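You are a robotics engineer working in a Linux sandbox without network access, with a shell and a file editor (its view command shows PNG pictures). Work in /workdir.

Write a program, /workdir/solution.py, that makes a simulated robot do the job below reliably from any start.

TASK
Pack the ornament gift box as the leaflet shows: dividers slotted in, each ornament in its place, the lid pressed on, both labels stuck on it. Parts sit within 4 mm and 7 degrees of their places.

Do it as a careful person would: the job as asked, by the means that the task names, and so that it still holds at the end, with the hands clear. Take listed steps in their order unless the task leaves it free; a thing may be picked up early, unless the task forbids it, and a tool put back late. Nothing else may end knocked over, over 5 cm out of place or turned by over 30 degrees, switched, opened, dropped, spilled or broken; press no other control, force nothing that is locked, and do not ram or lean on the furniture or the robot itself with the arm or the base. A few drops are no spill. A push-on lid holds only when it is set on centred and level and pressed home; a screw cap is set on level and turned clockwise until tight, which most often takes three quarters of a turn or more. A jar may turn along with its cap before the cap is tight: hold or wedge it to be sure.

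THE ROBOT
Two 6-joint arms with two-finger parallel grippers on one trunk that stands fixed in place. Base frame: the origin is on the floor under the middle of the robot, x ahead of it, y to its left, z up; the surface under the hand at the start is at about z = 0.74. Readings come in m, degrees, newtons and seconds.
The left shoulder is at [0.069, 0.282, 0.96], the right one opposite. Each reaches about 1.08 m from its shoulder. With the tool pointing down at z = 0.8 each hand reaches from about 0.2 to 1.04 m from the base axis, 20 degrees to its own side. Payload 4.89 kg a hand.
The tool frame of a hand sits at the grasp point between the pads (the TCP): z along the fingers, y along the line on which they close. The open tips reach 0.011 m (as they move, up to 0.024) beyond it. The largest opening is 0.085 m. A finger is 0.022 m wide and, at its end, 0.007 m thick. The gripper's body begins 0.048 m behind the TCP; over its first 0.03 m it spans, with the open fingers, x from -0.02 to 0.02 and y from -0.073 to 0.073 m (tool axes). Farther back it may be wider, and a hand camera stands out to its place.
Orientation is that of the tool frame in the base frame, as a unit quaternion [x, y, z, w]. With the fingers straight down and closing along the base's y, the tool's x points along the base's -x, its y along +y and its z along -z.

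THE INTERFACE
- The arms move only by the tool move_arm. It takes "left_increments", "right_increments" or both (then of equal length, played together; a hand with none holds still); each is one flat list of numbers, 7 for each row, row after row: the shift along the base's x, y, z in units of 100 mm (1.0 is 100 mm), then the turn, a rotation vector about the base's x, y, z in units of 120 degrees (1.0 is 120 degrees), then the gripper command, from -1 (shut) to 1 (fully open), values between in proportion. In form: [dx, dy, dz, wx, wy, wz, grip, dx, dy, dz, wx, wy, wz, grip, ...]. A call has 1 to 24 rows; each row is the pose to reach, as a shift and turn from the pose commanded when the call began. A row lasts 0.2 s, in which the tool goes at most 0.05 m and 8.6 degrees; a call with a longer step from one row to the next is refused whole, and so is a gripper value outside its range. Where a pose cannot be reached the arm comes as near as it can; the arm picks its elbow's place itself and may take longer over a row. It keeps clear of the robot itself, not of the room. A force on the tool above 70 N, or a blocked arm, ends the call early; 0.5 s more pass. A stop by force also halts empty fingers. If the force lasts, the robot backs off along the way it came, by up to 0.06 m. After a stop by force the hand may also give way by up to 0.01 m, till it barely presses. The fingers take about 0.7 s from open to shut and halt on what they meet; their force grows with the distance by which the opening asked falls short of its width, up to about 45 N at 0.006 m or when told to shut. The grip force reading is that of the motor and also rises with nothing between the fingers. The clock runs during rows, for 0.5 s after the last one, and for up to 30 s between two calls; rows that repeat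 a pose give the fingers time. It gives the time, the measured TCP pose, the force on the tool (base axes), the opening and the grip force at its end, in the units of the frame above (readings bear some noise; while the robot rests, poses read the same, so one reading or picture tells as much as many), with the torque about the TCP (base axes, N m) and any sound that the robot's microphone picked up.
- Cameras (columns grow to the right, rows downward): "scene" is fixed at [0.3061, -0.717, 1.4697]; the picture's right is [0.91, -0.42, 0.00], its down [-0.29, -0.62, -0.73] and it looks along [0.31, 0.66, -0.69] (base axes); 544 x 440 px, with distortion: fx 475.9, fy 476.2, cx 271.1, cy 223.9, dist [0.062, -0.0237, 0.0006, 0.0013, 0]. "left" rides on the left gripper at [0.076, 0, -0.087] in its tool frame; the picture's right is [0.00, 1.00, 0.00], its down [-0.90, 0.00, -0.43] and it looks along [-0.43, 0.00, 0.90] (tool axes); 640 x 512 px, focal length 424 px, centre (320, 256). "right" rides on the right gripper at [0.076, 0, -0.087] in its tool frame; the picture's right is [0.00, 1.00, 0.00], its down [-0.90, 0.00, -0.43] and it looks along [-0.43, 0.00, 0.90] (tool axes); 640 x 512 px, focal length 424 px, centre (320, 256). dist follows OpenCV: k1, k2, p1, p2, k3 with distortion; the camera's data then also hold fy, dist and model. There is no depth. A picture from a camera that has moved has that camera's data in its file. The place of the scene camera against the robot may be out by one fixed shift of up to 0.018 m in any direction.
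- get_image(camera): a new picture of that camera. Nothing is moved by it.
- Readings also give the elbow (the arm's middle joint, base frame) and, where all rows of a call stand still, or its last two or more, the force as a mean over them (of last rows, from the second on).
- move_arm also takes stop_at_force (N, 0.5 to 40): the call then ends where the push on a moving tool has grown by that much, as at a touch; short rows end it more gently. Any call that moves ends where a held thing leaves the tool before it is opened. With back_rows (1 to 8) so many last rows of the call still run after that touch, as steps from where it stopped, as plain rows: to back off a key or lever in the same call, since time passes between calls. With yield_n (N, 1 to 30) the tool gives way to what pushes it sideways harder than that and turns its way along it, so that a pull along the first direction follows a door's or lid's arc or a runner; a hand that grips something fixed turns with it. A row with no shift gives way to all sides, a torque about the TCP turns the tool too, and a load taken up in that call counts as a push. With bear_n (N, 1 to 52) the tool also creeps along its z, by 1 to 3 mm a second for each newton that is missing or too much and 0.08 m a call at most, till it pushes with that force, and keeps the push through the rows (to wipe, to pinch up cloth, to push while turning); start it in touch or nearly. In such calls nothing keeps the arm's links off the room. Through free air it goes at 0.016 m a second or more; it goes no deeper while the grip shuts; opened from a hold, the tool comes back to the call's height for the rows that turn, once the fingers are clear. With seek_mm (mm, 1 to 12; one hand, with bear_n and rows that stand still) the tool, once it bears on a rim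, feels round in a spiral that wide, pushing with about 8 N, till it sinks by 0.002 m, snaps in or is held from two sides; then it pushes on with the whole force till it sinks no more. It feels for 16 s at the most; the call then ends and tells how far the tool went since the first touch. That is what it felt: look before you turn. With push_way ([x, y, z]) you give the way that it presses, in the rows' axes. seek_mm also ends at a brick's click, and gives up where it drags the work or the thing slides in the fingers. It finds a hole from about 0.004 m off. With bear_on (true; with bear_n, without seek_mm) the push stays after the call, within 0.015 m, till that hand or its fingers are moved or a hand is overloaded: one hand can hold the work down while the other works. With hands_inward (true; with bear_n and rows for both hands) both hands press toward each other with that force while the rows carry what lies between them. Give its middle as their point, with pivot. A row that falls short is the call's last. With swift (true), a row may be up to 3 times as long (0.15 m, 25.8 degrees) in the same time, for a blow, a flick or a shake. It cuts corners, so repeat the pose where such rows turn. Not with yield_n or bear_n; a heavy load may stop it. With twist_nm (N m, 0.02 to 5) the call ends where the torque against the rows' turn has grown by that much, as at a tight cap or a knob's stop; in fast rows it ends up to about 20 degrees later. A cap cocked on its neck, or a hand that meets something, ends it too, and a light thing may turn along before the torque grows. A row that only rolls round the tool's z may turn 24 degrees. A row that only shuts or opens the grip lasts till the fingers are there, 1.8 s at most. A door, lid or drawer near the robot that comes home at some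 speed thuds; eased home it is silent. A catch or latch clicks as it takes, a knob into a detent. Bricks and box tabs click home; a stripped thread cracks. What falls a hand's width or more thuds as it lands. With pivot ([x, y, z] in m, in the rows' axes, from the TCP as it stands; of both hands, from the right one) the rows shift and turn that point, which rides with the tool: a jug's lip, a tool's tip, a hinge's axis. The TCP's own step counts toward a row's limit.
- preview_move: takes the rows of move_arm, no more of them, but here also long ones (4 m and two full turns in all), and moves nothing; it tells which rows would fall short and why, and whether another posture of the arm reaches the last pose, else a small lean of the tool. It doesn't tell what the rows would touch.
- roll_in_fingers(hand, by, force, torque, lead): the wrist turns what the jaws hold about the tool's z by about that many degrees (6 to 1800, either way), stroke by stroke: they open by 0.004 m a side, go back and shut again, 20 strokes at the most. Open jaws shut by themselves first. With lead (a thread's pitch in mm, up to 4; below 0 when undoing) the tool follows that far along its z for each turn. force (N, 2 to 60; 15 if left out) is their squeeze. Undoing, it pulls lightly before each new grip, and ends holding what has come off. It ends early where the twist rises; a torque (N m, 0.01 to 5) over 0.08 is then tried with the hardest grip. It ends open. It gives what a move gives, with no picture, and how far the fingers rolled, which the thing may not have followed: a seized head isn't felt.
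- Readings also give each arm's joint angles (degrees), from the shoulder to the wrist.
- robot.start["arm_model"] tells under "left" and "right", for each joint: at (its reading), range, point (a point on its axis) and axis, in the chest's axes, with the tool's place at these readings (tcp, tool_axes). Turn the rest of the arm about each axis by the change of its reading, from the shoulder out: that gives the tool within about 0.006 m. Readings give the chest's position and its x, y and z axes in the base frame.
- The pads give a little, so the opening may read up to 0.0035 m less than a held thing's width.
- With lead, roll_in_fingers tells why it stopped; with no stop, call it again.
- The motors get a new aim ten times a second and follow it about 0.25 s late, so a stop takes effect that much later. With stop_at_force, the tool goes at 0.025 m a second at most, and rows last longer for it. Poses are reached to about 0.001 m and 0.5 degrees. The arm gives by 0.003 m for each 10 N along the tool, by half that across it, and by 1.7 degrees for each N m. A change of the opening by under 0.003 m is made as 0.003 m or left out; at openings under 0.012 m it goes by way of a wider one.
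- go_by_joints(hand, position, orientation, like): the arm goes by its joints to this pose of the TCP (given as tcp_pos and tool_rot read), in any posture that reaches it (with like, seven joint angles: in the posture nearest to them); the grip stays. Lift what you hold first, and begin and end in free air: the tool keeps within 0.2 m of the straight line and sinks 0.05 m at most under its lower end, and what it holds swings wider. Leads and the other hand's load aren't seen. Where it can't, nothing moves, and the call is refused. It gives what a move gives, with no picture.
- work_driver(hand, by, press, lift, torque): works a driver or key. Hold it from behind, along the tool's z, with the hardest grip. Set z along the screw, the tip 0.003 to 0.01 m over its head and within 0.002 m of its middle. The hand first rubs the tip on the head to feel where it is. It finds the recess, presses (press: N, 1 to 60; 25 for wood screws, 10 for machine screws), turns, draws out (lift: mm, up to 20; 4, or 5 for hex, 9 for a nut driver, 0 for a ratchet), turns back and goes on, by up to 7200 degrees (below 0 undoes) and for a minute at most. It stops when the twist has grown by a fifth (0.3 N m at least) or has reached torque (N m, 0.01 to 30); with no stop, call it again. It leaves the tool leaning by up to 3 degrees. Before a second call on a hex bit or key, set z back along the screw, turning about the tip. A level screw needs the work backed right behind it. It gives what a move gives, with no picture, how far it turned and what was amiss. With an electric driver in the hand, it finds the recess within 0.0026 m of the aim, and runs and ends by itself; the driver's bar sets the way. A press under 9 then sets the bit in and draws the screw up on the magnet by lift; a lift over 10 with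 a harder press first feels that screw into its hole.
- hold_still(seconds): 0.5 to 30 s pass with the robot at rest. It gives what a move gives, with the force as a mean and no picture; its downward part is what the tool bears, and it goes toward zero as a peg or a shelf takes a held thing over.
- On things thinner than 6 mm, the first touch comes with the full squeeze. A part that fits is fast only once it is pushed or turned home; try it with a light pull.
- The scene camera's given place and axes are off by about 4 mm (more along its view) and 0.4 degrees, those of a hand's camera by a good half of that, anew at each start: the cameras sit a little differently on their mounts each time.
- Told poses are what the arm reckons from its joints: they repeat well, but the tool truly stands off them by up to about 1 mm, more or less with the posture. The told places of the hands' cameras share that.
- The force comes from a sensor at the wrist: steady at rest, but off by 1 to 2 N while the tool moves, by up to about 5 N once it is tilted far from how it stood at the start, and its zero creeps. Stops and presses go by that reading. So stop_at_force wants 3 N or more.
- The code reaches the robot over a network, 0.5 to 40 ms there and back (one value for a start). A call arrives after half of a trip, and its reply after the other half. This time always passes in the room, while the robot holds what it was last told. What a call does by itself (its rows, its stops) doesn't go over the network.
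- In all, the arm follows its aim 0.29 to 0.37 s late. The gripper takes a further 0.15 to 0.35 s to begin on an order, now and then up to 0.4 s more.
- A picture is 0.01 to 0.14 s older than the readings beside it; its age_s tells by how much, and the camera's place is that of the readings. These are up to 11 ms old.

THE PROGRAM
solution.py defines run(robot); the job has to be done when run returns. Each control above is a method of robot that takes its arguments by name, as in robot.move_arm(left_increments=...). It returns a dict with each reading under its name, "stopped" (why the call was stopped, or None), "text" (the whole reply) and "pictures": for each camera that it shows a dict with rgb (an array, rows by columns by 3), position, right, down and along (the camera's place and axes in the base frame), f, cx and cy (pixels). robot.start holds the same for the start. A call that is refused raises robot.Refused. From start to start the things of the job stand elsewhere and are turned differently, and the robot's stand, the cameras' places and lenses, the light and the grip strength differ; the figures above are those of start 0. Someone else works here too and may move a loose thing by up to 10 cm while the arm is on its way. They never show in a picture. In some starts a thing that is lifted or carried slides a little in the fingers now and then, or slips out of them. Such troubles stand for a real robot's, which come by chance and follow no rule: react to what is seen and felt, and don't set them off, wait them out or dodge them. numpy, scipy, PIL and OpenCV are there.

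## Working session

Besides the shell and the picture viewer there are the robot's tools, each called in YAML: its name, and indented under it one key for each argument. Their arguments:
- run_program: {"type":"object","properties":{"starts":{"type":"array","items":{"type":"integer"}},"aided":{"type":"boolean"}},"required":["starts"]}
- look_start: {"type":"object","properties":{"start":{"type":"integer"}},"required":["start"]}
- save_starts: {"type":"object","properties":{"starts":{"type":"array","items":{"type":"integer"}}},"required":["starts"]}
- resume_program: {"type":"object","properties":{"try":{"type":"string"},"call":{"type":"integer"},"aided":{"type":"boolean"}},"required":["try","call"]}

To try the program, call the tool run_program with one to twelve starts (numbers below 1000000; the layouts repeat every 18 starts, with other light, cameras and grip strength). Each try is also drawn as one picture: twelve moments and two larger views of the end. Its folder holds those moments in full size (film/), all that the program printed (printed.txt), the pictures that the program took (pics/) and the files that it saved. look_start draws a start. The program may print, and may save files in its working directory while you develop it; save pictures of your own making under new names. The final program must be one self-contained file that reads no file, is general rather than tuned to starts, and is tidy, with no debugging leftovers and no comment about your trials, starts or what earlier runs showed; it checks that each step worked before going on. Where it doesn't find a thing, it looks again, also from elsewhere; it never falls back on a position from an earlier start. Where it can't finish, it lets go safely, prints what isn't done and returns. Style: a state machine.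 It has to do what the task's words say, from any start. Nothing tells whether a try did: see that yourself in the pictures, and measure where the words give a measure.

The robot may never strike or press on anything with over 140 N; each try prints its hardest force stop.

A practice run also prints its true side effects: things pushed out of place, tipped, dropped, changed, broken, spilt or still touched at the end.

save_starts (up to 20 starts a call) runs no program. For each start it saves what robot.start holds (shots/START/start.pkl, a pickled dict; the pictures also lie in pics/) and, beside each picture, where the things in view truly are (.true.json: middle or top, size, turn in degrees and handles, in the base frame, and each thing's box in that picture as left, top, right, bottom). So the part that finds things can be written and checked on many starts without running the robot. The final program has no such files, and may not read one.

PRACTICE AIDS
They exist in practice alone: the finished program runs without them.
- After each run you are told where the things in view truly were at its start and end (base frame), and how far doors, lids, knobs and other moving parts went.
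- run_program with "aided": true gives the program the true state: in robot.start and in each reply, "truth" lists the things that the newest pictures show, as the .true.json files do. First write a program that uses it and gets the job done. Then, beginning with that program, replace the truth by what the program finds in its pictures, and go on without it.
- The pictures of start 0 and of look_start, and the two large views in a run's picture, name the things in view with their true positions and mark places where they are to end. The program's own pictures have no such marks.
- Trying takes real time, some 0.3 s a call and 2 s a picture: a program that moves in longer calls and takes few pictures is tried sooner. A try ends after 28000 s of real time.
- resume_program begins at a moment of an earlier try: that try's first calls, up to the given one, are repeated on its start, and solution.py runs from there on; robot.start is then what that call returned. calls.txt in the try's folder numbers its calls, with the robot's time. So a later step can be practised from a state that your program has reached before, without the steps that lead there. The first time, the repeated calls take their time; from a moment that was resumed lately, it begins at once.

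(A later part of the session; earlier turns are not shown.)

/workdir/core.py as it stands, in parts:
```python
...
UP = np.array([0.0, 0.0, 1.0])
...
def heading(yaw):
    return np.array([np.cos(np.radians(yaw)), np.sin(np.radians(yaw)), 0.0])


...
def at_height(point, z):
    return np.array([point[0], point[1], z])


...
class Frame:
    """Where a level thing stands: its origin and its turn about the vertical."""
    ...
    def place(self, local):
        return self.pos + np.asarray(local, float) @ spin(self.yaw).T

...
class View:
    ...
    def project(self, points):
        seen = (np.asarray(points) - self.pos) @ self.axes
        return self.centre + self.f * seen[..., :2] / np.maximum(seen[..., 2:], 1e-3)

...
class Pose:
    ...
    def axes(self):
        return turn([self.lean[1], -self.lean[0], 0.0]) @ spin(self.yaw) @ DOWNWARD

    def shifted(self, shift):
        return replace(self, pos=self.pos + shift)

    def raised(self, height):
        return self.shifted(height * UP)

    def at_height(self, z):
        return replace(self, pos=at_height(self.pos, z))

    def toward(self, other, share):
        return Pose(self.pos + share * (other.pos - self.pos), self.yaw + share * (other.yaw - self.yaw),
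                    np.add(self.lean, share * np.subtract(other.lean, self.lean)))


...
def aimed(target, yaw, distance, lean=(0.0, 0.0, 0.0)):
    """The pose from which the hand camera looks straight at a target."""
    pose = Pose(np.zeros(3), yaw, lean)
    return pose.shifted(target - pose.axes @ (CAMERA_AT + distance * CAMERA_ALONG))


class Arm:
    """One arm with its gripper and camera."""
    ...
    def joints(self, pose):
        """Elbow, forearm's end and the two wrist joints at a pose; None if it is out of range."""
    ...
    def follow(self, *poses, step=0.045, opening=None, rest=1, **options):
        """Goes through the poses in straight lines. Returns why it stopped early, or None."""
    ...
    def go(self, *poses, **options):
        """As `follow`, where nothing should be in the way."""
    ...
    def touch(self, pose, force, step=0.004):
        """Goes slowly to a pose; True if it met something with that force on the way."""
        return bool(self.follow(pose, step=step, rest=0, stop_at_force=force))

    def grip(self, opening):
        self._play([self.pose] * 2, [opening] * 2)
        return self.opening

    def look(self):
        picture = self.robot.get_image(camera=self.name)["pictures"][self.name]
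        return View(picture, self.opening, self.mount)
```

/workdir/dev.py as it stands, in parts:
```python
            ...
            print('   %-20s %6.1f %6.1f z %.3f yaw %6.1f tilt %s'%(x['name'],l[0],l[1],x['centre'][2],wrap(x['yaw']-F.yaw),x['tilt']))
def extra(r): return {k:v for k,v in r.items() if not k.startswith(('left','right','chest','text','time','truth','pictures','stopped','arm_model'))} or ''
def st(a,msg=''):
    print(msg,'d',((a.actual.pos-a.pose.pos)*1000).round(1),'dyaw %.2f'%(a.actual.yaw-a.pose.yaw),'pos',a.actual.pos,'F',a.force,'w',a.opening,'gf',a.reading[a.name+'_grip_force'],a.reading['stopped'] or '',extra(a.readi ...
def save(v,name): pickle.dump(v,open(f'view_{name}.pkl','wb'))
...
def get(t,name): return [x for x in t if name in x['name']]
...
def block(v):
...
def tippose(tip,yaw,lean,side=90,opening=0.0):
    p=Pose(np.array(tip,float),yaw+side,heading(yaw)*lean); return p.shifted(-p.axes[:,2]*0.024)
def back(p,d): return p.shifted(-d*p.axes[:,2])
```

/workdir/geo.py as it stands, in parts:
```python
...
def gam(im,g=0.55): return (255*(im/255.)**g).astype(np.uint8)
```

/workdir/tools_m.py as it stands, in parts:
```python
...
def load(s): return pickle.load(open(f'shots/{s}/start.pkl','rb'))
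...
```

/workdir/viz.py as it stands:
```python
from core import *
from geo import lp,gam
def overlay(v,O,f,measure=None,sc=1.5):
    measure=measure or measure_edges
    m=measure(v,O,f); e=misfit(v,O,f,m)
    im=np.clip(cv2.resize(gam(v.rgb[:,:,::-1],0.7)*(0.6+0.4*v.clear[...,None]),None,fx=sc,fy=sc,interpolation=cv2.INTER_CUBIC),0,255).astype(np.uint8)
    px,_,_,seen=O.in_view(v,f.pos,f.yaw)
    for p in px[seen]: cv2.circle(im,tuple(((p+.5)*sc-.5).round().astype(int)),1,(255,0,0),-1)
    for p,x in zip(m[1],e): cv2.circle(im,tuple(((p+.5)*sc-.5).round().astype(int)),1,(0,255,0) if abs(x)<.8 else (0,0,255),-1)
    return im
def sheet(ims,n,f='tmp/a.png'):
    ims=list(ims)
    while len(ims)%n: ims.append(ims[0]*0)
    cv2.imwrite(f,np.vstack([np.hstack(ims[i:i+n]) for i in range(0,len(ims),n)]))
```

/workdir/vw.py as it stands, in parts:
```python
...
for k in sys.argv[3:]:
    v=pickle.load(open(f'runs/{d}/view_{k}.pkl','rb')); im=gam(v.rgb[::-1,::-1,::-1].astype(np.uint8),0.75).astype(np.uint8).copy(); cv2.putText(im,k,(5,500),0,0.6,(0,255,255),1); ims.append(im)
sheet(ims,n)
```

resume_program:
  try: "026_start0"
  call: 273
  aided: true

```text
start 0: the program crashed; ended at 443 s after 4 calls; force stops 0; side effects: none; picture: runs/028_start0/film.png
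truly, at the start (base frame, m): large kraft tray middle [0.674, -0.017, 0.762], turned -93.0 degrees; long divider middle [0.795, -0.017, 0.764], turned -89.0 degrees; short divider middle [0.829, -0.016, 0.764], turned -89.0 degrees; short divider middle [0.863, -0.015, 0.764], turned -89.0 degrees; red bauble middle [0.613, 0.172, 0.764], turned 70.0 degrees; red bauble middle [0.479, 0.311, 0.76], turned 46.0 degrees; gold bauble middle [0.717, 0.26, 0.764], turned -2.0 degrees; gold bauble middle [0.827, 0.187, 0.764], turned -169.0 degrees; red yarn ball middle [0.83, 0.093, 0.756], turned 101.0 degrees; red yarn ball middle [0.407, 0.286, 0.756], turned -175.0 degrees; gilded pine cone middle [0.731, 0.325, 0.759], turned -180.0 degrees; gilded pine cone middle [0.732, 0.205, 0.759], turned 0.0 degrees; berry sprig middle [0.717, 0.413, 0.757], turned 57.0 degrees; cinnamon bundle middle [0.845, 0.329, 0.756], turned -90.0 degrees; berry sprig middle [0.509, 0.053, 0.754], turned 179.0 degrees; cinnamon bundle middle [1.006, 0.342, 0.752], turned -86.0 degrees
truly, at the end (base frame, m): large kraft tray middle [0.68, -0.014, 0.762], turned -93.0 degrees; long divider middle [0.68, -0.014, 0.762], turned -93.0 degrees; short divider middle [0.677, -0.071, 0.762], turned 177.0 degrees; short divider middle [0.683, 0.043, 0.762], turned 177.0 degrees; red bauble middle [0.736, -0.101, 0.764], turned 71.0 degrees; red bauble middle [0.622, 0.074, 0.764], turned 46.0 degrees; gold bauble middle [0.745, 0.067, 0.764], turned -2.0 degrees; gold bauble middle [0.614, -0.093, 0.764], turned -169.0 degrees; red yarn ball middle [0.656, -0.105, 0.761], turned 157.0 degrees; red yarn ball middle [0.71, 0.069, 0.76], turned -175.0 degrees; gilded pine cone middle [0.659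, 0.07, 0.76], turned 177.0 degrees; gilded pine cone middle [0.703, -0.099, 0.76], turned -3.0 degrees; berry sprig middle [0.697, -0.014, 0.758], turned -3.0 degrees; cinnamon bundle middle [0.735, -0.017, 0.756], turned -93.0 degrees; berry sprig middle [0.662, -0.012, 0.758], turned 177.0 degrees; cinnamon bundle middle [1.006, 0.342, 0.752], turned -86.0 degrees
(Frame(pos=array([ 0.5061, -0.1852,  0.78  ]), yaw=19.10921287536621), 50.933780670166016, 118.78315734863281)
Traceback (most recent call last):
  File "solution.py", line 12, in run
    R.go(back(p,0.04).at_height(0.92),opening=0.018); R.go(back(p,0.04)); st(R,'pre'); print(R.reading['right_joint angles'],R.joints(p))
    ~~~~^^^^^^^^^^^^^^^^^^^^^^^^^^^^^^^^^^^^^^^^^^^^
  File "/workdir/core.py", line 452, in go
    raise Trouble(f"the {self.name} arm fell short")
core.Trouble: the right arm fell short
```

```bash
cd /workdir; cat >> dev.py <<'E'
def preview(a,poses,**kw):
    rows=[]; start=a.pose
    for pose in poses:
        change = Rotation.from_matrix(pose.axes @ start.axes.T).as_rotvec(degrees=True)
        rows += [*(pose.pos - start.pos) / 0.1, *change / 120, np.clip(a.asked / 0.0425 - 1, -1, 1)]
    return a.robot.preview_move(**{a.name + "_increments": [float(v) for v in rows]})
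E
cat > solution.py <<'E'
import sys; sys.path.insert(0,'/workdir')
from dev import *
import dev
def run(robot):
    L,R=Arm(robot,'left'),Arm(robot,'right')
    R.asked=0.06; R.mount=np.array([-0.87,-0.754,-7.79,-0.045,-0.016,0.01]); L.asked=0.085
    B=Frame(np.array([.5063,-.1848,.78]),19.0)
    R.go(aimed(B.pos,60,0.25),opening=0.018)
    for y in (0.032,-0.032):
      for side in (90,-90):
        for lean in (45,55,65,75):
            p=tippose(B.place([-0.037,y,0.0005]),B.yaw,lean,side)
            q=back(p,0.03).raised(0.06)
            r=preview(R,[R.pose.toward(q,k/6) for k in range(1,7)]+[back(p,0.03),p]); print(y,side,lean,R.joints(p) is not None,r['text'][:420].replace('\n',' '))
    print(r)
    print(robot.start.get('arm_model'))
E
```

```text
(no output)
```

resume_program:
  try: "026_start0"
  call: 273

```text
start 0: the program ran to its end; ended at 437 s after 17 calls; force stops 0; side effects: none; picture: runs/029_start0/film.png
truly, at the start (base frame, m): large kraft tray middle [0.674, -0.017, 0.762], turned -93.0 degrees; long divider middle [0.795, -0.017, 0.764], turned -89.0 degrees; short divider middle [0.829, -0.016, 0.764], turned -89.0 degrees; short divider middle [0.863, -0.015, 0.764], turned -89.0 degrees; red bauble middle [0.613, 0.172, 0.764], turned 70.0 degrees; red bauble middle [0.479, 0.311, 0.76], turned 46.0 degrees; gold bauble middle [0.717, 0.26, 0.764], turned -2.0 degrees; gold bauble middle [0.827, 0.187, 0.764], turned -169.0 degrees; red yarn ball middle [0.83, 0.093, 0.756], turned 101.0 degrees; red yarn ball middle [0.407, 0.286, 0.756], turned -175.0 degrees; gilded pine cone middle [0.731, 0.325, 0.759], turned -180.0 degrees; gilded pine cone middle [0.732, 0.205, 0.759], turned 0.0 degrees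; berry sprig middle [0.717, 0.413, 0.757], turned 57.0 degrees; cinnamon bundle middle [0.845, 0.329, 0.756], turned -90.0 degrees; berry sprig middle [0.509, 0.053, 0.754], turned 179.0 degrees; cinnamon bundle middle [1.006, 0.342, 0.752], turned -86.0 degrees
truly, at the end (base frame, m): large kraft tray middle [0.68, -0.014, 0.762], turned -93.0 degrees; long divider middle [0.68, -0.014, 0.762], turned -93.0 degrees; short divider middle [0.677, -0.071, 0.762], turned 177.0 degrees; short divider middle [0.683, 0.043, 0.762], turned 177.0 degrees; red bauble middle [0.736, -0.101, 0.764], turned 71.0 degrees; gold bauble middle [0.745, 0.067, 0.764], turned -2.0 degrees; gold bauble middle [0.614, -0.093, 0.764], turned -169.0 degrees; red yarn ball middle [0.656, -0.105, 0.761], turned 157.0 degrees; red yarn ball middle [0.71, 0.069, 0.76], turned -175.0 degrees; gilded pine cone middle [0.659, 0.07, 0.76], turned 177.0 degrees; gilded pine cone middle [0.703, -0.099, 0.76], turned -3.0 degrees; berry sprig middle [0.697, -0.014, 0.758], turned -3.0 degrees; cinnamon bundle middle [0.735, -0.017, 0.756], turned -93.0 degrees; berry sprig middle [0.662, -0.012, 0.758], turned 177.0 degrees; cinnamon bundle middle [1.006, 0.342, 0.752], turned -86.0 degrees; striped price label middle [0.473, -0.164, 0.78], turned 19.0 degrees
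eaches the last pose)
-0.032 -90 55 False right hand would fall short: row 6, 7, 8 (row 6: the arm would meet the robot's body; short by 0.012 m and 24.0 degrees; no clear posture reaches the last pose from here; it does with the tool turned by [-5.0, 14.0, 0.0] degrees about the base axes)
-0.032 -90 65 False right hand would fall short: row 5, 6, 7, 8 (row 5: the arm would meet the robot's body; short by 0.008 m and 14.0 degrees; another posture of the arm reaches the last pose)
-0.032 -90 75 False right hand would fall short: row 5, 6, 7, 8 (row 5: the arm would meet the robot's body; short by 0.015 m and 25.0 degrees; another posture of the arm reaches the last pose)
{'stopped': None, 'text': "right hand would fall short: row 5, 6, 7, 8 (row 5: the arm would meet the robot's body; short by 0.015 m and 25.0 degrees; another posture of the arm reaches the last pose)", 'right hand would fall short': "row 5, 6, 7, 8 (row 5: the arm would meet the robot's body; short by 0.015 m and 25.0 degrees; another posture of the arm reaches the last pose)", 'pictures': {}}
{'left': {'at': [-3.5, -4.04, 0.0, 110.47, 106.45, 90.0, -3.55], 'range': [[-170.0, 170.0], [-95.0, 112.0], [0.0, 0.0], [2.0, 164.0], [-66.0, 273.0], [-170.0, 170.0], [-175.0, 175.0]], 'point': [[0.06, 0.42, 0.0], [0.0684, 0.2823, 0.0], [0.0684, 0.2823, 0.0], [0.0306, 0.4112, 0.4239], [0.4058, 0.4341, 0.313], [0.4136, 0.3073, 0.313], [0.5134, 0.3134, 0.2131]], 'axis': [[0.0, 0.0, -1.0], [-0.061, 0.9981, 0.0], [0.0, 0.0, 0.0], [-0.061, 0.9981, 0.0], [0.061, -0.9981, 0.0], [0.9981, 0.061, 0.0002], [-0.0002, 0.0, 1.0]], 'slides': [False, False, False, False, False, False, False], 'tcp': [0.5134, 0.3134, 0.071], 'tool_axes': [[-1.0, 0.0009, -0.0002], [0.0009, 1.0, 0.0], [0.0002, 0.0, -1.0]]}, 'right': {'at': [18.04, 9.73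, 0.0, 91.64, 101.44, 89.98, 18.08], 'range': [[-170.0, 170.0], [-95.0, 112.0], [0.0, 0.0], [2.0, 164.0], [-66.0, 273.0], [-170.0, 170.0], [-175.0, 175.0]], 'point': [[0.06, -0.42, 0.0], [0.0173, -0.2888, 0.0], [0.0173, -0.2888, 0.0], [0.1262, -0.3911, 0.4189], [0.4916, -0.2721, 0.3416], [0.4522, -0.1513, 0.3416], [0.5474, -0.1203, 0.2417]], 'axis': [[0.0, 0.0, 1.0], [-0.3097, 0.9508, 0.0], [0.0, 0.0, 0.0], [-0.3097, 0.9508, 0.0], [0.3097, -0.9508, 0.0], [-0.9508, -0.3097, -0.0011], [0.0009, 0.0008, -1.0]], 'slides': [False, False, False, False, False, False, False], 'tcp': [0.5475, -0.1202, 0.0996], 'tool_axes': [[-1.0, 0.0007, -0.0009], [0.0007, 1.0, 0.0008], [0.0009, 0.0008, -1.0]]}}
```

```bash
cd /workdir; cat runs/029_start0/printed.txt | cut -c1-500
```

```text
0.032 90 45 True every row is in reach
0.032 90 55 True right hand would fall short: row 7 (row 7: the arm would meet the robot's body; short by 0.024 m and 0.0 degrees; another posture of the arm reaches the last pose)
0.032 90 65 False right hand would fall short: row 6, 7, 8 (row 6: the arm would meet the robot's body; short by 0.008 m and 6.0 degrees; another posture of the arm reaches the last pose)
0.032 90 75 False right hand would fall short: row 5, 6, 7, 8 (row 5: the arm would meet the robot's body; short by 0.003 m and 3.0 degrees; another posture of the arm reaches the last pose)
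0.032 -90 45 True every row is in reach
0.032 -90 55 True right hand would fall short: row 7 (row 7: the arm would meet the robot's body; short by 0.022 m and 0.0 degrees; another posture of the arm reaches the last pose)
0.032 -90 65 False right hand would fall short: row 6, 7, 8 (row 6: the arm would meet the robot's body; short by 0.008 m and 12.0 degrees; another posture of the arm reaches the last pose)
0.032 -90 75 False right hand would fall short: row 5, 6, 7, 8 (row 5: the arm would meet the robot's body; short by 0.004 m and 5.0 degrees; another posture of the arm reaches the last pose)
-0.032 90 45 True every row is in reach
-0.032 90 55 False right hand would fall short: row 6, 7, 8 (row 6: the arm would meet the robot's body; short by 0.012 m and 11.0 degrees; no clear posture reaches the last pose from here; it does with the tool turned by [5.0, -14.0, 0.0] degrees about the base axes)
-0.032 90 65 False right hand would fall short: row 5, 6, 7, 8 (row 5: the arm would meet the robot's body; short by 0.007 m and 7.0 degrees; another posture of the arm reaches the last pose)
-0.032 90 75 False right hand would fall short: row 5, 6, 7, 8 (row 5: the arm would meet the robot's body; short by 0.015 m and 14.0 degrees; another posture of the arm reaches the last pose)
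-0.032 -90 45 True right hand would fall short: row 7 (row 7: the arm would meet the robot's body; short by 0.056 m and 2.0 degrees; another posture of the arm reaches the last pose)
-0.032 -90 55 False right hand would fall short: row 6, 7, 8 (row 6: the arm would meet the robot's body; short by 0.012 m and 24.0 degrees; no clear posture reaches the last pose from here; it does with the tool turned by [-5.0, 14.0, 0.0] degrees about the base axes)
-0.032 -90 65 False right hand would fall short: row 5, 6, 7, 8 (row 5: the arm would meet the robot's body; short by 0.008 m and 14.0 degrees; another posture of the arm reaches the last pose)
-0.032 -90 75 False right hand would fall short: row 5, 6, 7, 8 (row 5: the arm would meet the robot's body; short by 0.015 m and 25.0 degrees; another posture of the arm reaches the last pose)
{'stopped': None, 'text': "right hand would fall short: row 5, 6, 7, 8 (row 5: the arm would meet the robot's body; short by 0.015 m and 25.0 degrees; another posture of the arm reaches the last pose)", 'right hand would fall short': "row 5, 6, 7, 8 (row 5: the arm would meet the robot's body; short by 0.015 m and 25.0 degrees; another posture of the arm reaches the last pose)", 'pictures': {}}
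{'left': {'at': [-3.5, -4.04, 0.0, 110.47, 106.45, 90.0, -3.55], 'range': [[-170.0, 170.0], [-95.0, 112.0], [0.0, 0.0], [2.0, 164.0], [-66.0, 273.0], [-170.0, 170.0], [-175.0, 175.0]], 'point': [[0.06, 0.42, 0.0], [0.0684, 0.2823, 0.0], [0.0684, 0.2823, 0.0], [0.0306, 0.4112, 0.4239], [0.4058, 0.4341, 0.313], [0.4136, 0.3073, 0.313], [0.5134, 0.3134, 0.2131]], 'axis': [[0.0, 0.0, -1.0], [-0.061, 0.9981, 0.0], [0.0, 0.0, 0.0], [-0.061, 0.9981, 0.0], [0.061, -0.9981, 0.0], [0.9981, 0.061, 0.0002],
```

```bash
cd /workdir; cat > solution.py <<'E'
import sys; sys.path.insert(0,'/workdir')
from dev import *
import dev
def run(robot):
    L,R=Arm(robot,'left'),Arm(robot,'right')
    R.asked=0.06; R.mount=np.array([-0.87,-0.754,-7.79,-0.045,-0.016,0.01]); L.asked=0.085
    B=Frame(np.array([.5063,-.1848,.78]),19.0)
    R.go(aimed(B.pos,60,0.25),opening=0.085); v=R.look(); print(block(v))
    lab=B.place([-0.024,0.032,0])
    p=tippose(B.place([-0.039,0.032,-0.001]),B.yaw,45)
    R.go(back(p,0.03).at_height(0.9),opening=0.022); R.go(back(p,0.03)); st(R,'pre'); print(R.reading['right_joint angles'],R.joints(p))
    L.go(L.pose.at_height(1.0),aimed(lab+0.01*UP,-90,0.27,heading(-90)*35))
    save(L.look(),'l0'); save(R.look(),'r0')
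    print(R.touch(p,5)); st(R,'at'); save(L.look(),'l1'); save(R.look(),'r1')
    R.grip(0); st(R,'grip'); save(L.look(),'l2'); save(R.look(),'r2')
    for k,h in enumerate((0.005,0.012,0.025,0.05)):
        R.follow(p.raised(h),step=0.003); st(R,'lift'); save(L.look(),'l%d'%(k+3)); save(R.look(),'r%d'%(k+3))
E
cat > vz.py <<'E'
import sys,pickle
from viz import *
# vz.py run cols x y z half names : crops round a 3d point
d=sys.argv[1]; n=int(sys.argv[2]); P=np.array(list(map(float,sys.argv[3:6]))); h=int(sys.argv[6]); ims=[]
for k in sys.argv[7:]:
    v=pickle.load(open(f'runs/{d}/view_{k}.pkl','rb')); c=v.project(P)
    im=cv2.getRectSubPix(v.rgb.astype(np.uint8),(2*h,int(1.5*h)),tuple(map(float,c)))
    im=cv2.resize(gam(im[::-1,::-1,::-1],0.75).astype(np.uint8),(480,360),interpolation=cv2.INTER_CUBIC); cv2.putText(im,k,(5,350),0,0.6,(0,255,255),1); ims.append(im)
sheet(ims,n)
E
```

```text
(no output)
```

resume_program:
  try: "026_start0"
  call: 273

```text
start 0: the program ran to its end; ended at 455 s after 25 calls; force stops 0; side effects: gb price is still touched; picture: runs/030_start0/film.png
truly, at the start (base frame, m): large kraft tray middle [0.674, -0.017, 0.762], turned -93.0 degrees; long divider middle [0.795, -0.017, 0.764], turned -89.0 degrees; short divider middle [0.829, -0.016, 0.764], turned -89.0 degrees; short divider middle [0.863, -0.015, 0.764], turned -89.0 degrees; red bauble middle [0.613, 0.172, 0.764], turned 70.0 degrees; red bauble middle [0.479, 0.311, 0.76], turned 46.0 degrees; gold bauble middle [0.717, 0.26, 0.764], turned -2.0 degrees; gold bauble middle [0.827, 0.187, 0.764], turned -169.0 degrees; red yarn ball middle [0.83, 0.093, 0.756], turned 101.0 degrees; red yarn ball middle [0.407, 0.286, 0.756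], turned -175.0 degrees; gilded pine cone middle [0.731, 0.325, 0.759], turned -180.0 degrees; gilded pine cone middle [0.732, 0.205, 0.759], turned 0.0 degrees; berry sprig middle [0.717, 0.413, 0.757], turned 57.0 degrees; cinnamon bundle middle [0.845, 0.329, 0.756], turned -90.0 degrees; berry sprig middle [0.509, 0.053, 0.754], turned 179.0 degrees; cinnamon bundle middle [1.006, 0.342, 0.752], turned -86.0 degrees
truly, at the end (base frame, m): large kraft tray middle [0.68, -0.014, 0.762], turned -93.0 degrees; long divider middle [0.68, -0.014, 0.762], turned -93.0 degrees; short divider middle [0.677, -0.071, 0.762], turned 177.0 degrees; short divider middle [0.683, 0.043, 0.762], turned 177.0 degrees; red bauble middle [0.736, -0.101, 0.764], turned 71.0 degrees; red bauble middle [0.622, 0.074, 0.764], turned 46.0 degrees; gold bauble middle [0.745, 0.067, 0.764], turned -2.0 degrees; gold bauble middle [0.614, -0.093, 0.764], turned -169.0 degrees; red yarn ball middle [0.656, -0.105, 0.761], turned 157.0 degrees; red yarn ball middle [0.71, 0.069, 0.76], turned -175.0 degrees; gilded pine cone middle [0.659, 0.07, 0.76], turned 177.0 degrees; gilded pine cone middle [0.703, -0.099, 0.76], turned -3.0 degrees; berry sprig middle [0.697, -0.014, 0.758], turned -3.0 degrees; cinnamon bundle middle [0.735, -0.017, 0.756], turned -93.0 degrees; berry sprig middle [0.662, -0.012, 0.758], turned 177.0 degrees; cinnamon bundle middle [1.006, 0.342, 0.752], turned -86.0 degrees
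(Frame(pos=array([ 0.5063, -0.1853,  0.78  ]), yaw=19.164466857910156), 51.126739501953125, 118.97970581054688)
pre d [-0.3 -0.2  0. ] dyaw 0.11 pos [ 0.4226 -0.1799  0.8172] F [ 0.4 -1.   0.1] w 0.0223 gf 0.1  
[13.1, 36.9, 0.0, 156.2, 237.9, 85.8, -94.2] (array([ 0.3349, -0.3533,  1.2772]), array([ 0.2439, -0.3754,  0.8965]), array([ 0.2123, -0.2452,  0.8965]), array([ 0.2812, -0.2285,  0.9671]))
False
at d [-0.1 -0.2 -0.2] dyaw 0.11 pos [ 0.4429 -0.173   0.7958] F [ 0.7 -1.8 -0.8] w 0.0223 gf 0.0  
grip d [-0.2 -0.3 -0.2] dyaw 0.11 pos [ 0.4428 -0.1731  0.7958] F [ 0.  -2.  -0.9] w 0.0003 gf 36.9  
lift d [-0.2 -0.2 -0.1] dyaw 0.11 pos [ 0.4428 -0.173   0.8009] F [ 0.3 -1.3 -1. ] w 0.0003 gf 37.0  
lift d [ 0.  -0.2  0.3] dyaw 0.11 pos [ 0.443  -0.173   0.8083] F [ 0.6 -0.8 -1.2] w 0.0003 gf 36.3  
lift d [ 0.2 -0.1 -0.2] dyaw 0.11 pos [ 0.4432 -0.1729  0.8208] F [ 0.4 -0.9 -1.2] w 0.0003 gf 37.0  
lift d [-0.1  0.3  0.2] dyaw 0.11 pos [ 0.4429 -0.1725  0.8462] F [-0.1 -1.  -1.5] w 0.0003 gf 37.0
```

```bash
cd /workdir; python vz.py 030_start0 4 .468 -.164 .795 90 l0 l1 l2 l3 l4 l5 l6; cp tmp/a.png tmp/b.png; python vz.py 030_start0 4 .468 -.164 .79 200 r0 r1 r2 r3 r4 r5 r6
```

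```text
(no output)
```

View /workdir/tmp/b.png

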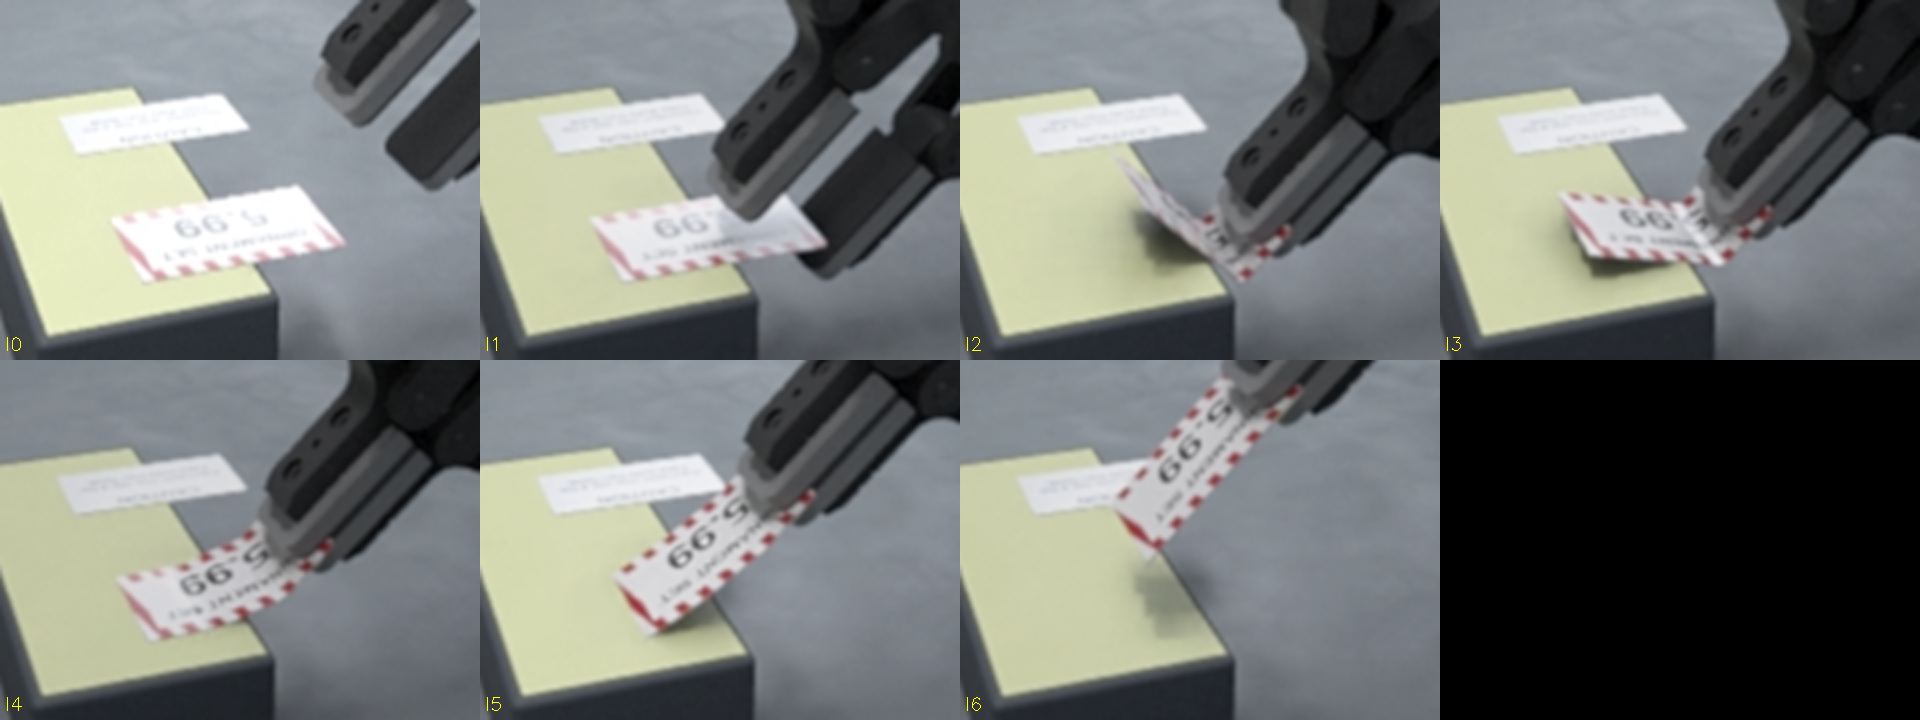

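View /workdir/tmp/a.png

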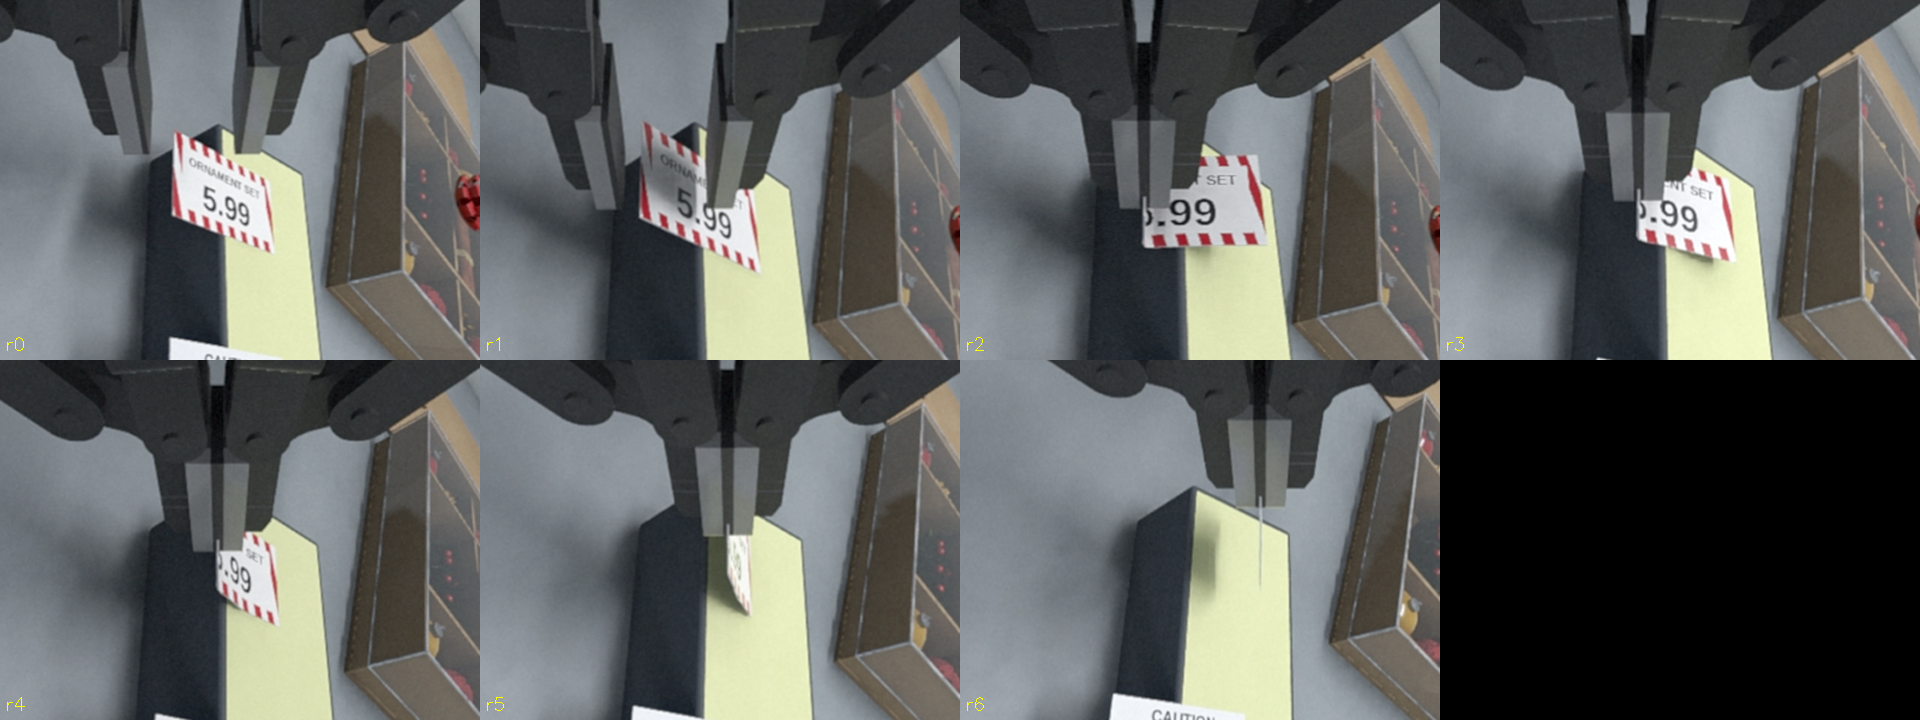

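```bash
cd /workdir
tail -1 runs/030_start0/calls.txt; cat > solution.py <<'E'
import sys; sys.path.insert(0,'/workdir')
from dev import *
import dev
def run(robot):
    L,R=Arm(robot,'left'),Arm(robot,'right')
    R.asked=0.0; R.mount=np.array([-0.87,-0.754,-7.79,-0.045,-0.016,0.01]); L.asked=0.085; L.mount=np.array([1.8,0,2.4,.05,0,0])
    F=Frame(np.array([.680,-.014,.786]),87.0)
    lab=F.place([-0.0683,-0.0522,0])
    L.go(L.pose.at_height(1.02),aimed(lab+0.01*UP,-60,0.27,heading(-60)*20).at_height(1.02),aimed(lab+0.01*UP,-60,0.25,heading(-60)*20))
    hinge=F.place([-0.0683-0.00833,-0.0522,0])
    p=tippose(hinge,87,45); p=back(p,0.0067)
    R.go(R.pose.at_height(0.89),p.at_height(0.89),p.raised(0.035),rest=2); st(R,'pre'); print(R.reading['right_joint angles'])
    save(L.look(),'l0'); save(R.look(),'r0')
    for k,h in enumerate((0.02,0.012,0.005,0.0005)):
        R.follow(p.raised(h),step=0.003); st(R,'down'); save(L.look(),'l%d'%(k+1)); save(R.look(),'r%d'%(k+1))
    R.follow(p.raised(0.003),opening=0.006,rest=4); st(R,'open'); save(L.look(),'l5'); save(R.look(),'r5')
    R.follow(R.pose.shifted(-0.015*heading(87)),step=0.002); st(R,'away'); save(L.look(),'l6'); save(R.look(),'r6')
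    R.follow(back(R.pose,0.03),step=0.005); st(R,'away'); save(L.look(),'l7'); save(R.look(),'r7')
E
```

```text
298 455.4 s get_image
```

resume_program:
  try: "030_start0"
  call: 298

```text
start 0: the program ran to its end; ended at 474 s after 25 calls; force stops 0; side effects: gb price is still touched; picture: runs/031_start0/film.png
truly, at the start (base frame, m): large kraft tray middle [0.674, -0.017, 0.762], turned -93.0 degrees; long divider middle [0.795, -0.017, 0.764], turned -89.0 degrees; short divider middle [0.829, -0.016, 0.764], turned -89.0 degrees; short divider middle [0.863, -0.015, 0.764], turned -89.0 degrees; red bauble middle [0.613, 0.172, 0.764], turned 70.0 degrees; red bauble middle [0.479, 0.311, 0.76], turned 46.0 degrees; gold bauble middle [0.717, 0.26, 0.764], turned -2.0 degrees; gold bauble middle [0.827, 0.187, 0.764], turned -169.0 degrees; red yarn ball middle [0.83, 0.093, 0.756], turned 101.0 degrees; red yarn ball middle [0.407, 0.286, 0.756], turned -175.0 degrees; gilded pine cone middle [0.731, 0.325, 0.759], turned -180.0 degrees; gilded pine cone middle [0.732, 0.205, 0.759], turned 0.0 degrees; berry sprig middle [0.717, 0.413, 0.757], turned 57.0 degrees; cinnamon bundle middle [0.845, 0.329, 0.756], turned -90.0 degrees; berry sprig middle [0.509, 0.053, 0.754], turned 179.0 degrees; cinnamon bundle middle [1.006, 0.342, 0.752], turned -86.0 degrees
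truly, at the end (base frame, m): large kraft tray middle [0.68, -0.015, 0.762], turned -93.0 degrees; long divider middle [0.68, -0.015, 0.762], turned -93.0 degrees; short divider middle [0.677, -0.072, 0.762], turned 177.0 degrees; short divider middle [0.683, 0.042, 0.762], turned 177.0 degrees; red bauble middle [0.736, -0.102, 0.764], turned 71.0 degrees; red bauble middle [0.622, 0.072, 0.764], turned 46.0 degrees; gold bauble middle [0.745, 0.066, 0.764], turned -2.0 degrees; gold bauble middle [0.614, -0.094, 0.764], turned -169.0 degrees; red yarn ball middle [0.656, -0.106, 0.761], turned 157.0 degrees; red yarn ball middle [0.711, 0.068, 0.76], turned -175.0 degrees; gilded pine cone middle [0.66, 0.069, 0.76], turned 178.0 degrees; gilded pine cone middle [0.703, -0.1, 0.76], turned -3.0 degrees; berry sprig middle [0.698, -0.015, 0.758], turned -3.0 degrees; cinnamon bundle middle [0.735, -0.018, 0.756], turned -93.0 degrees; berry sprig middle [0.662, -0.013, 0.758], turned 177.0 degrees; cinnamon bundle middle [1.006, 0.342, 0.752], turned -86.0 degrees
pre d [-0.2  0.  -0.4] dyaw -0.35 pos [ 0.7268 -0.1149  0.8423] F [ 1.2 -2.9  0.1] w 0.0003 gf 36.9  
[0.0, 40.8, 0.0, 93.6, 137.6, 45.1, -175.3]
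down d [0.  0.4 0.2] dyaw -0.35 pos [ 0.727  -0.1145  0.8279] F [ 1.2 -2.1  0. ] w 0.0003 gf 36.9  
down d [-0.3  0.2 -0.3] dyaw -0.35 pos [ 0.7267 -0.1147  0.8194] F [ 1.6 -2.8 -0.1] w 0.0003 gf 37.1  
down d [ 0.  -0.2 -0.1] dyaw -0.35 pos [ 0.727  -0.1151  0.8126] F [ 1.2 -3.4 -0.2] w 0.0003 gf 36.4  
down d [0.1 0.1 0.8] dyaw -0.35 pos [ 0.7271 -0.1148  0.809 ] F [ 1.7 -2.4  1.8] w 0.0003 gf 36.7  
open d [ 0.   0.2 -0.6] dyaw -0.35 pos [ 0.727  -0.1147  0.8101] F [ 0.8 -2.4 -0.6] w 0.0061 gf 0.0  
away d [-0.2  6.  -0.7] dyaw -0.85 pos [ 0.726  -0.1239  0.81  ] F [ 1.1 -2.1 -0.2] w 0.0061 gf 0.1  
away d [ 0.8 15.3 -7.5] dyaw -1.83 pos [ 0.7259 -0.1358  0.8244] F [ 1.  -2.2 -0.8] w 0.0061 gf 0.0
```

```bash
cd /workdir; python vz.py 031_start0 4 .7286 -.085 .795 90 l0 l1 l2 l3 l4 l5 l6 l7; cp tmp/a.png tmp/b.png; python vz.py 031_start0 4 .7286 -.085 .79 200 r0 r1 r2 r3 r4 r5 r6 r7; python -c "
import cv2,numpy as np
cv2.imwrite('tmp/a.png',np.vstack([cv2.imread('tmp/b.png'),cv2.imread('tmp/a.png')]))"
```

```text
(no output)
```

View /workdir/tmp/a.png

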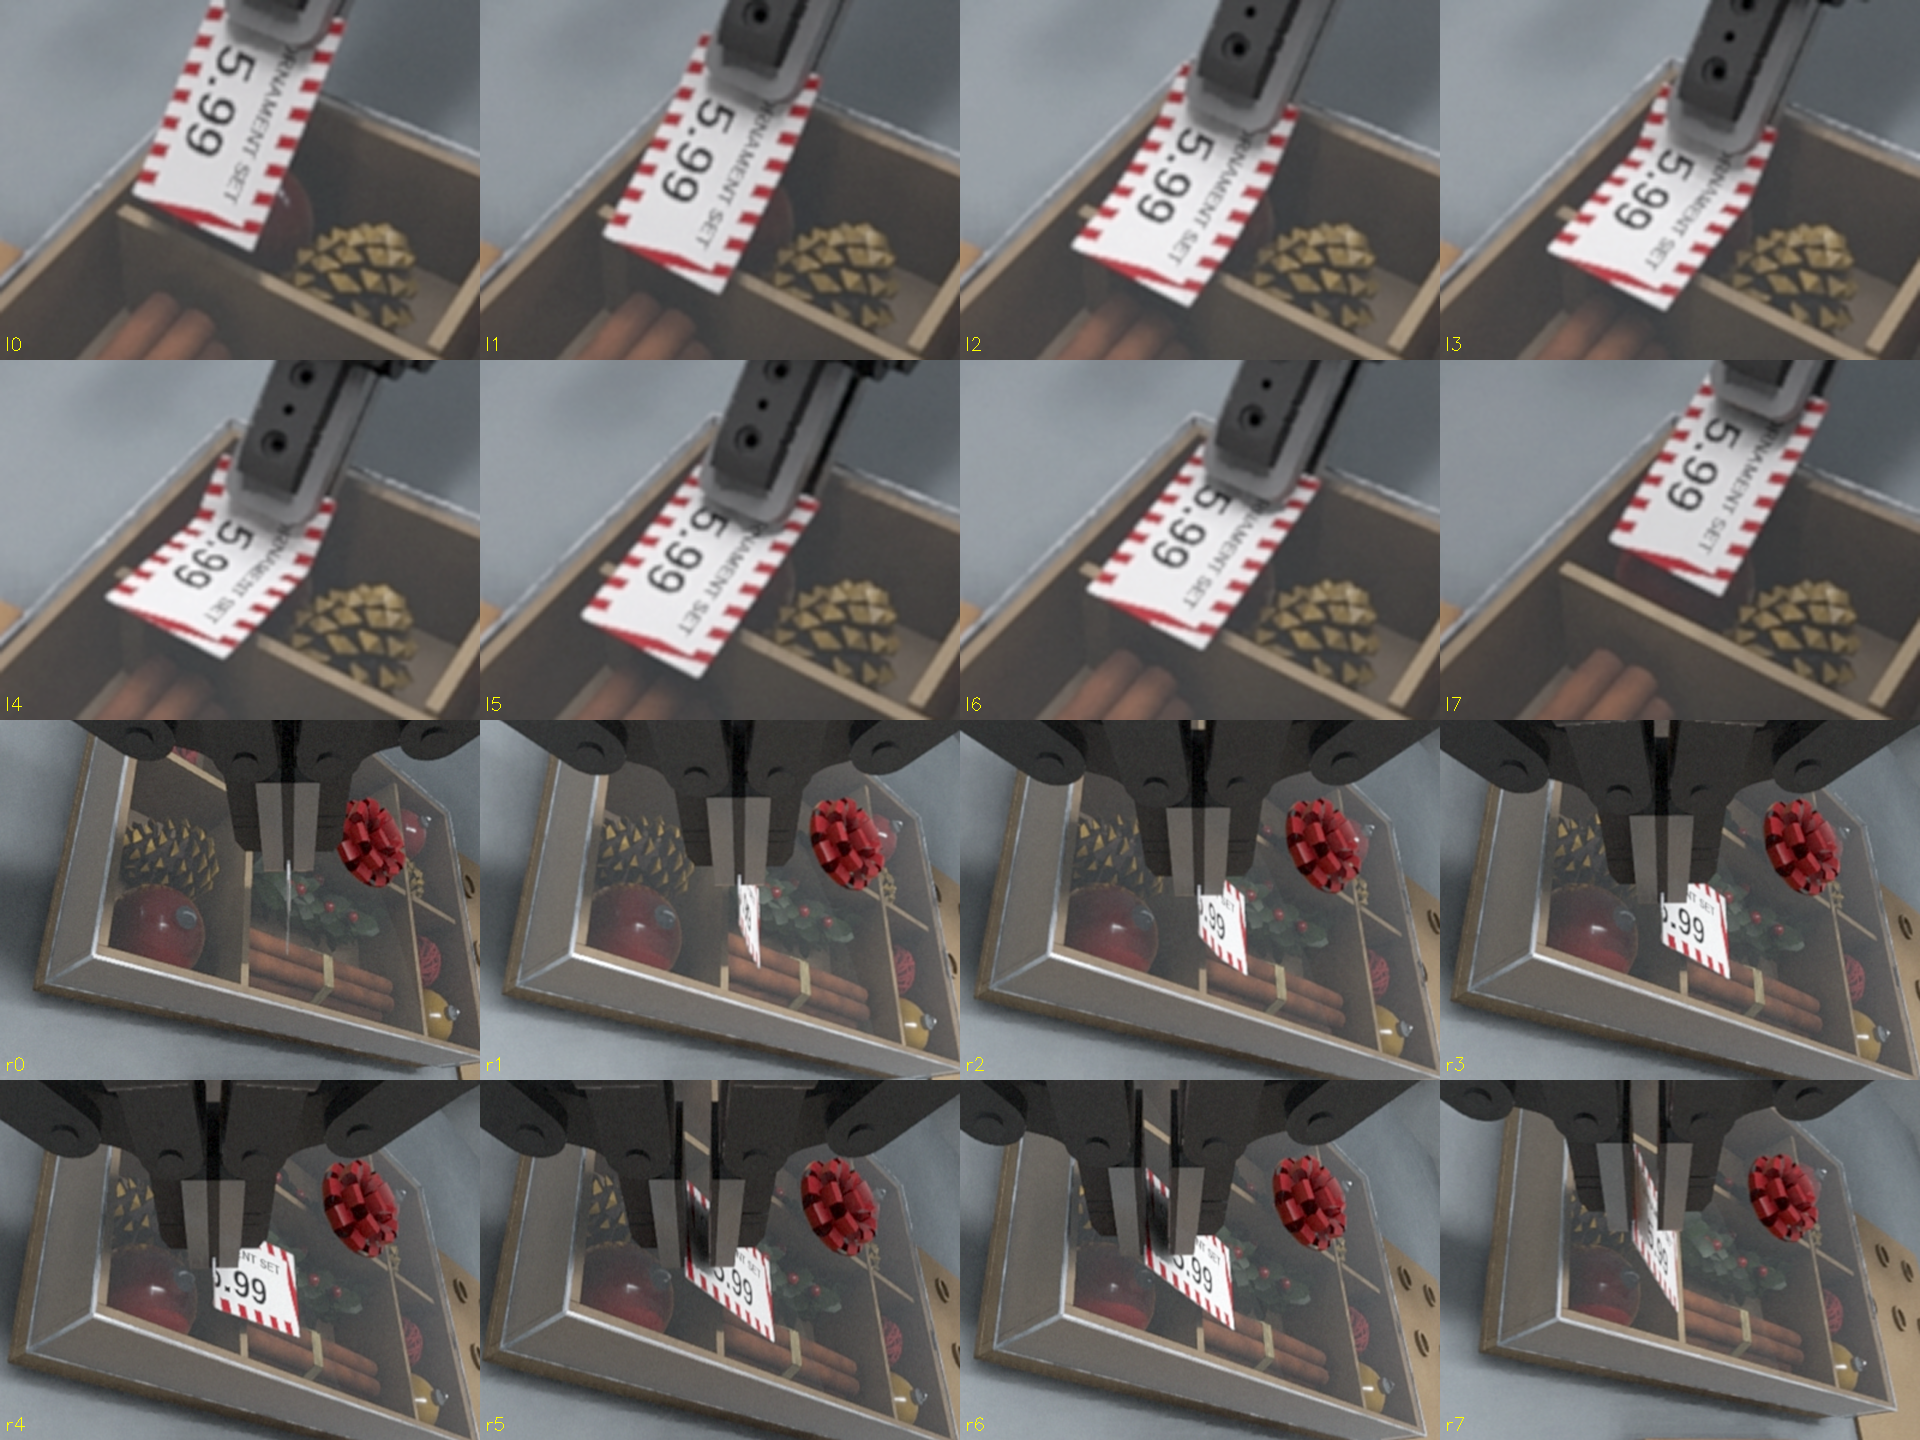

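```bash
cd /workdir; cat > solution.py <<'E'
import sys; sys.path.insert(0,'/workdir')
from dev import *
import dev
def run(robot):
    L,R=Arm(robot,'left'),Arm(robot,'right')
    R.asked=0.06; R.mount=np.array([-0.87,-0.754,-7.79,-0.045,-0.016,0.01]); L.asked=0.085; L.mount=np.array([1.8,0,2.4,.05,0,0])
    B=Frame(np.array([.5063,-.1850,.78]),19.1)
    R.go(aimed(B.pos,60,0.25),opening=0.026)
    lab=B.place([-0.024,0.032,0])
    p=tippose(B.place([-0.0328,0.032,0.0005]),B.yaw,45)
    R.go(back(p,0.03).at_height(0.9)); R.go(back(p,0.03)); st(R,'pre')
    L.go(L.pose.at_height(1.0),aimed(lab+0.01*UP,-90,0.27,heading(-90)*35))
    n=[0]
    def snap(m):
        st(R,m); save(L.look(),'l%d'%n[0]); save(R.look(),'r%d'%n[0]); n[0]+=1
    R.touch(p,5); snap('at')
    R.grip(0); snap('grip')
    R.go(p.raised(0.05),step=0.005); snap('up')
    F=Frame(np.array([.680,-.014,.7865]),-93.0)
    lab=F.place([-0.0683,-0.0522,0]); hinge=F.place([-0.0683-0.00833,-0.0522,0])
    L.go(L.pose.at_height(1.02),aimed(lab+0.01*UP,-130,0.3,heading(-130)*30).at_height(1.02),aimed(lab+0.01*UP,-130,0.3,heading(-130)*30))
    q=lambda h,lean: tippose(hinge+h*UP,F.yaw,lean)
    R.go(R.pose.at_height(0.89),q(0.06,0).at_height(0.89)); R.go(q(0.04,25)); snap('pre')
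    R.go(q(0.015,25),step=0.003); snap('bent')
    R.go(q(0.004,0),step=0.003); snap('upright')
    R.touch(q(-0.008,0),8,step=0.002); snap('press')
    z=R.actual
    R.go(q(0.002,0),step=0.003); R.grip(0.01); snap('open')
    R.go(R.pose.shifted(-0.004*heading(F.yaw)).raised(0.02),step=0.002); snap('lift')
E
```

```text
(no output)
```

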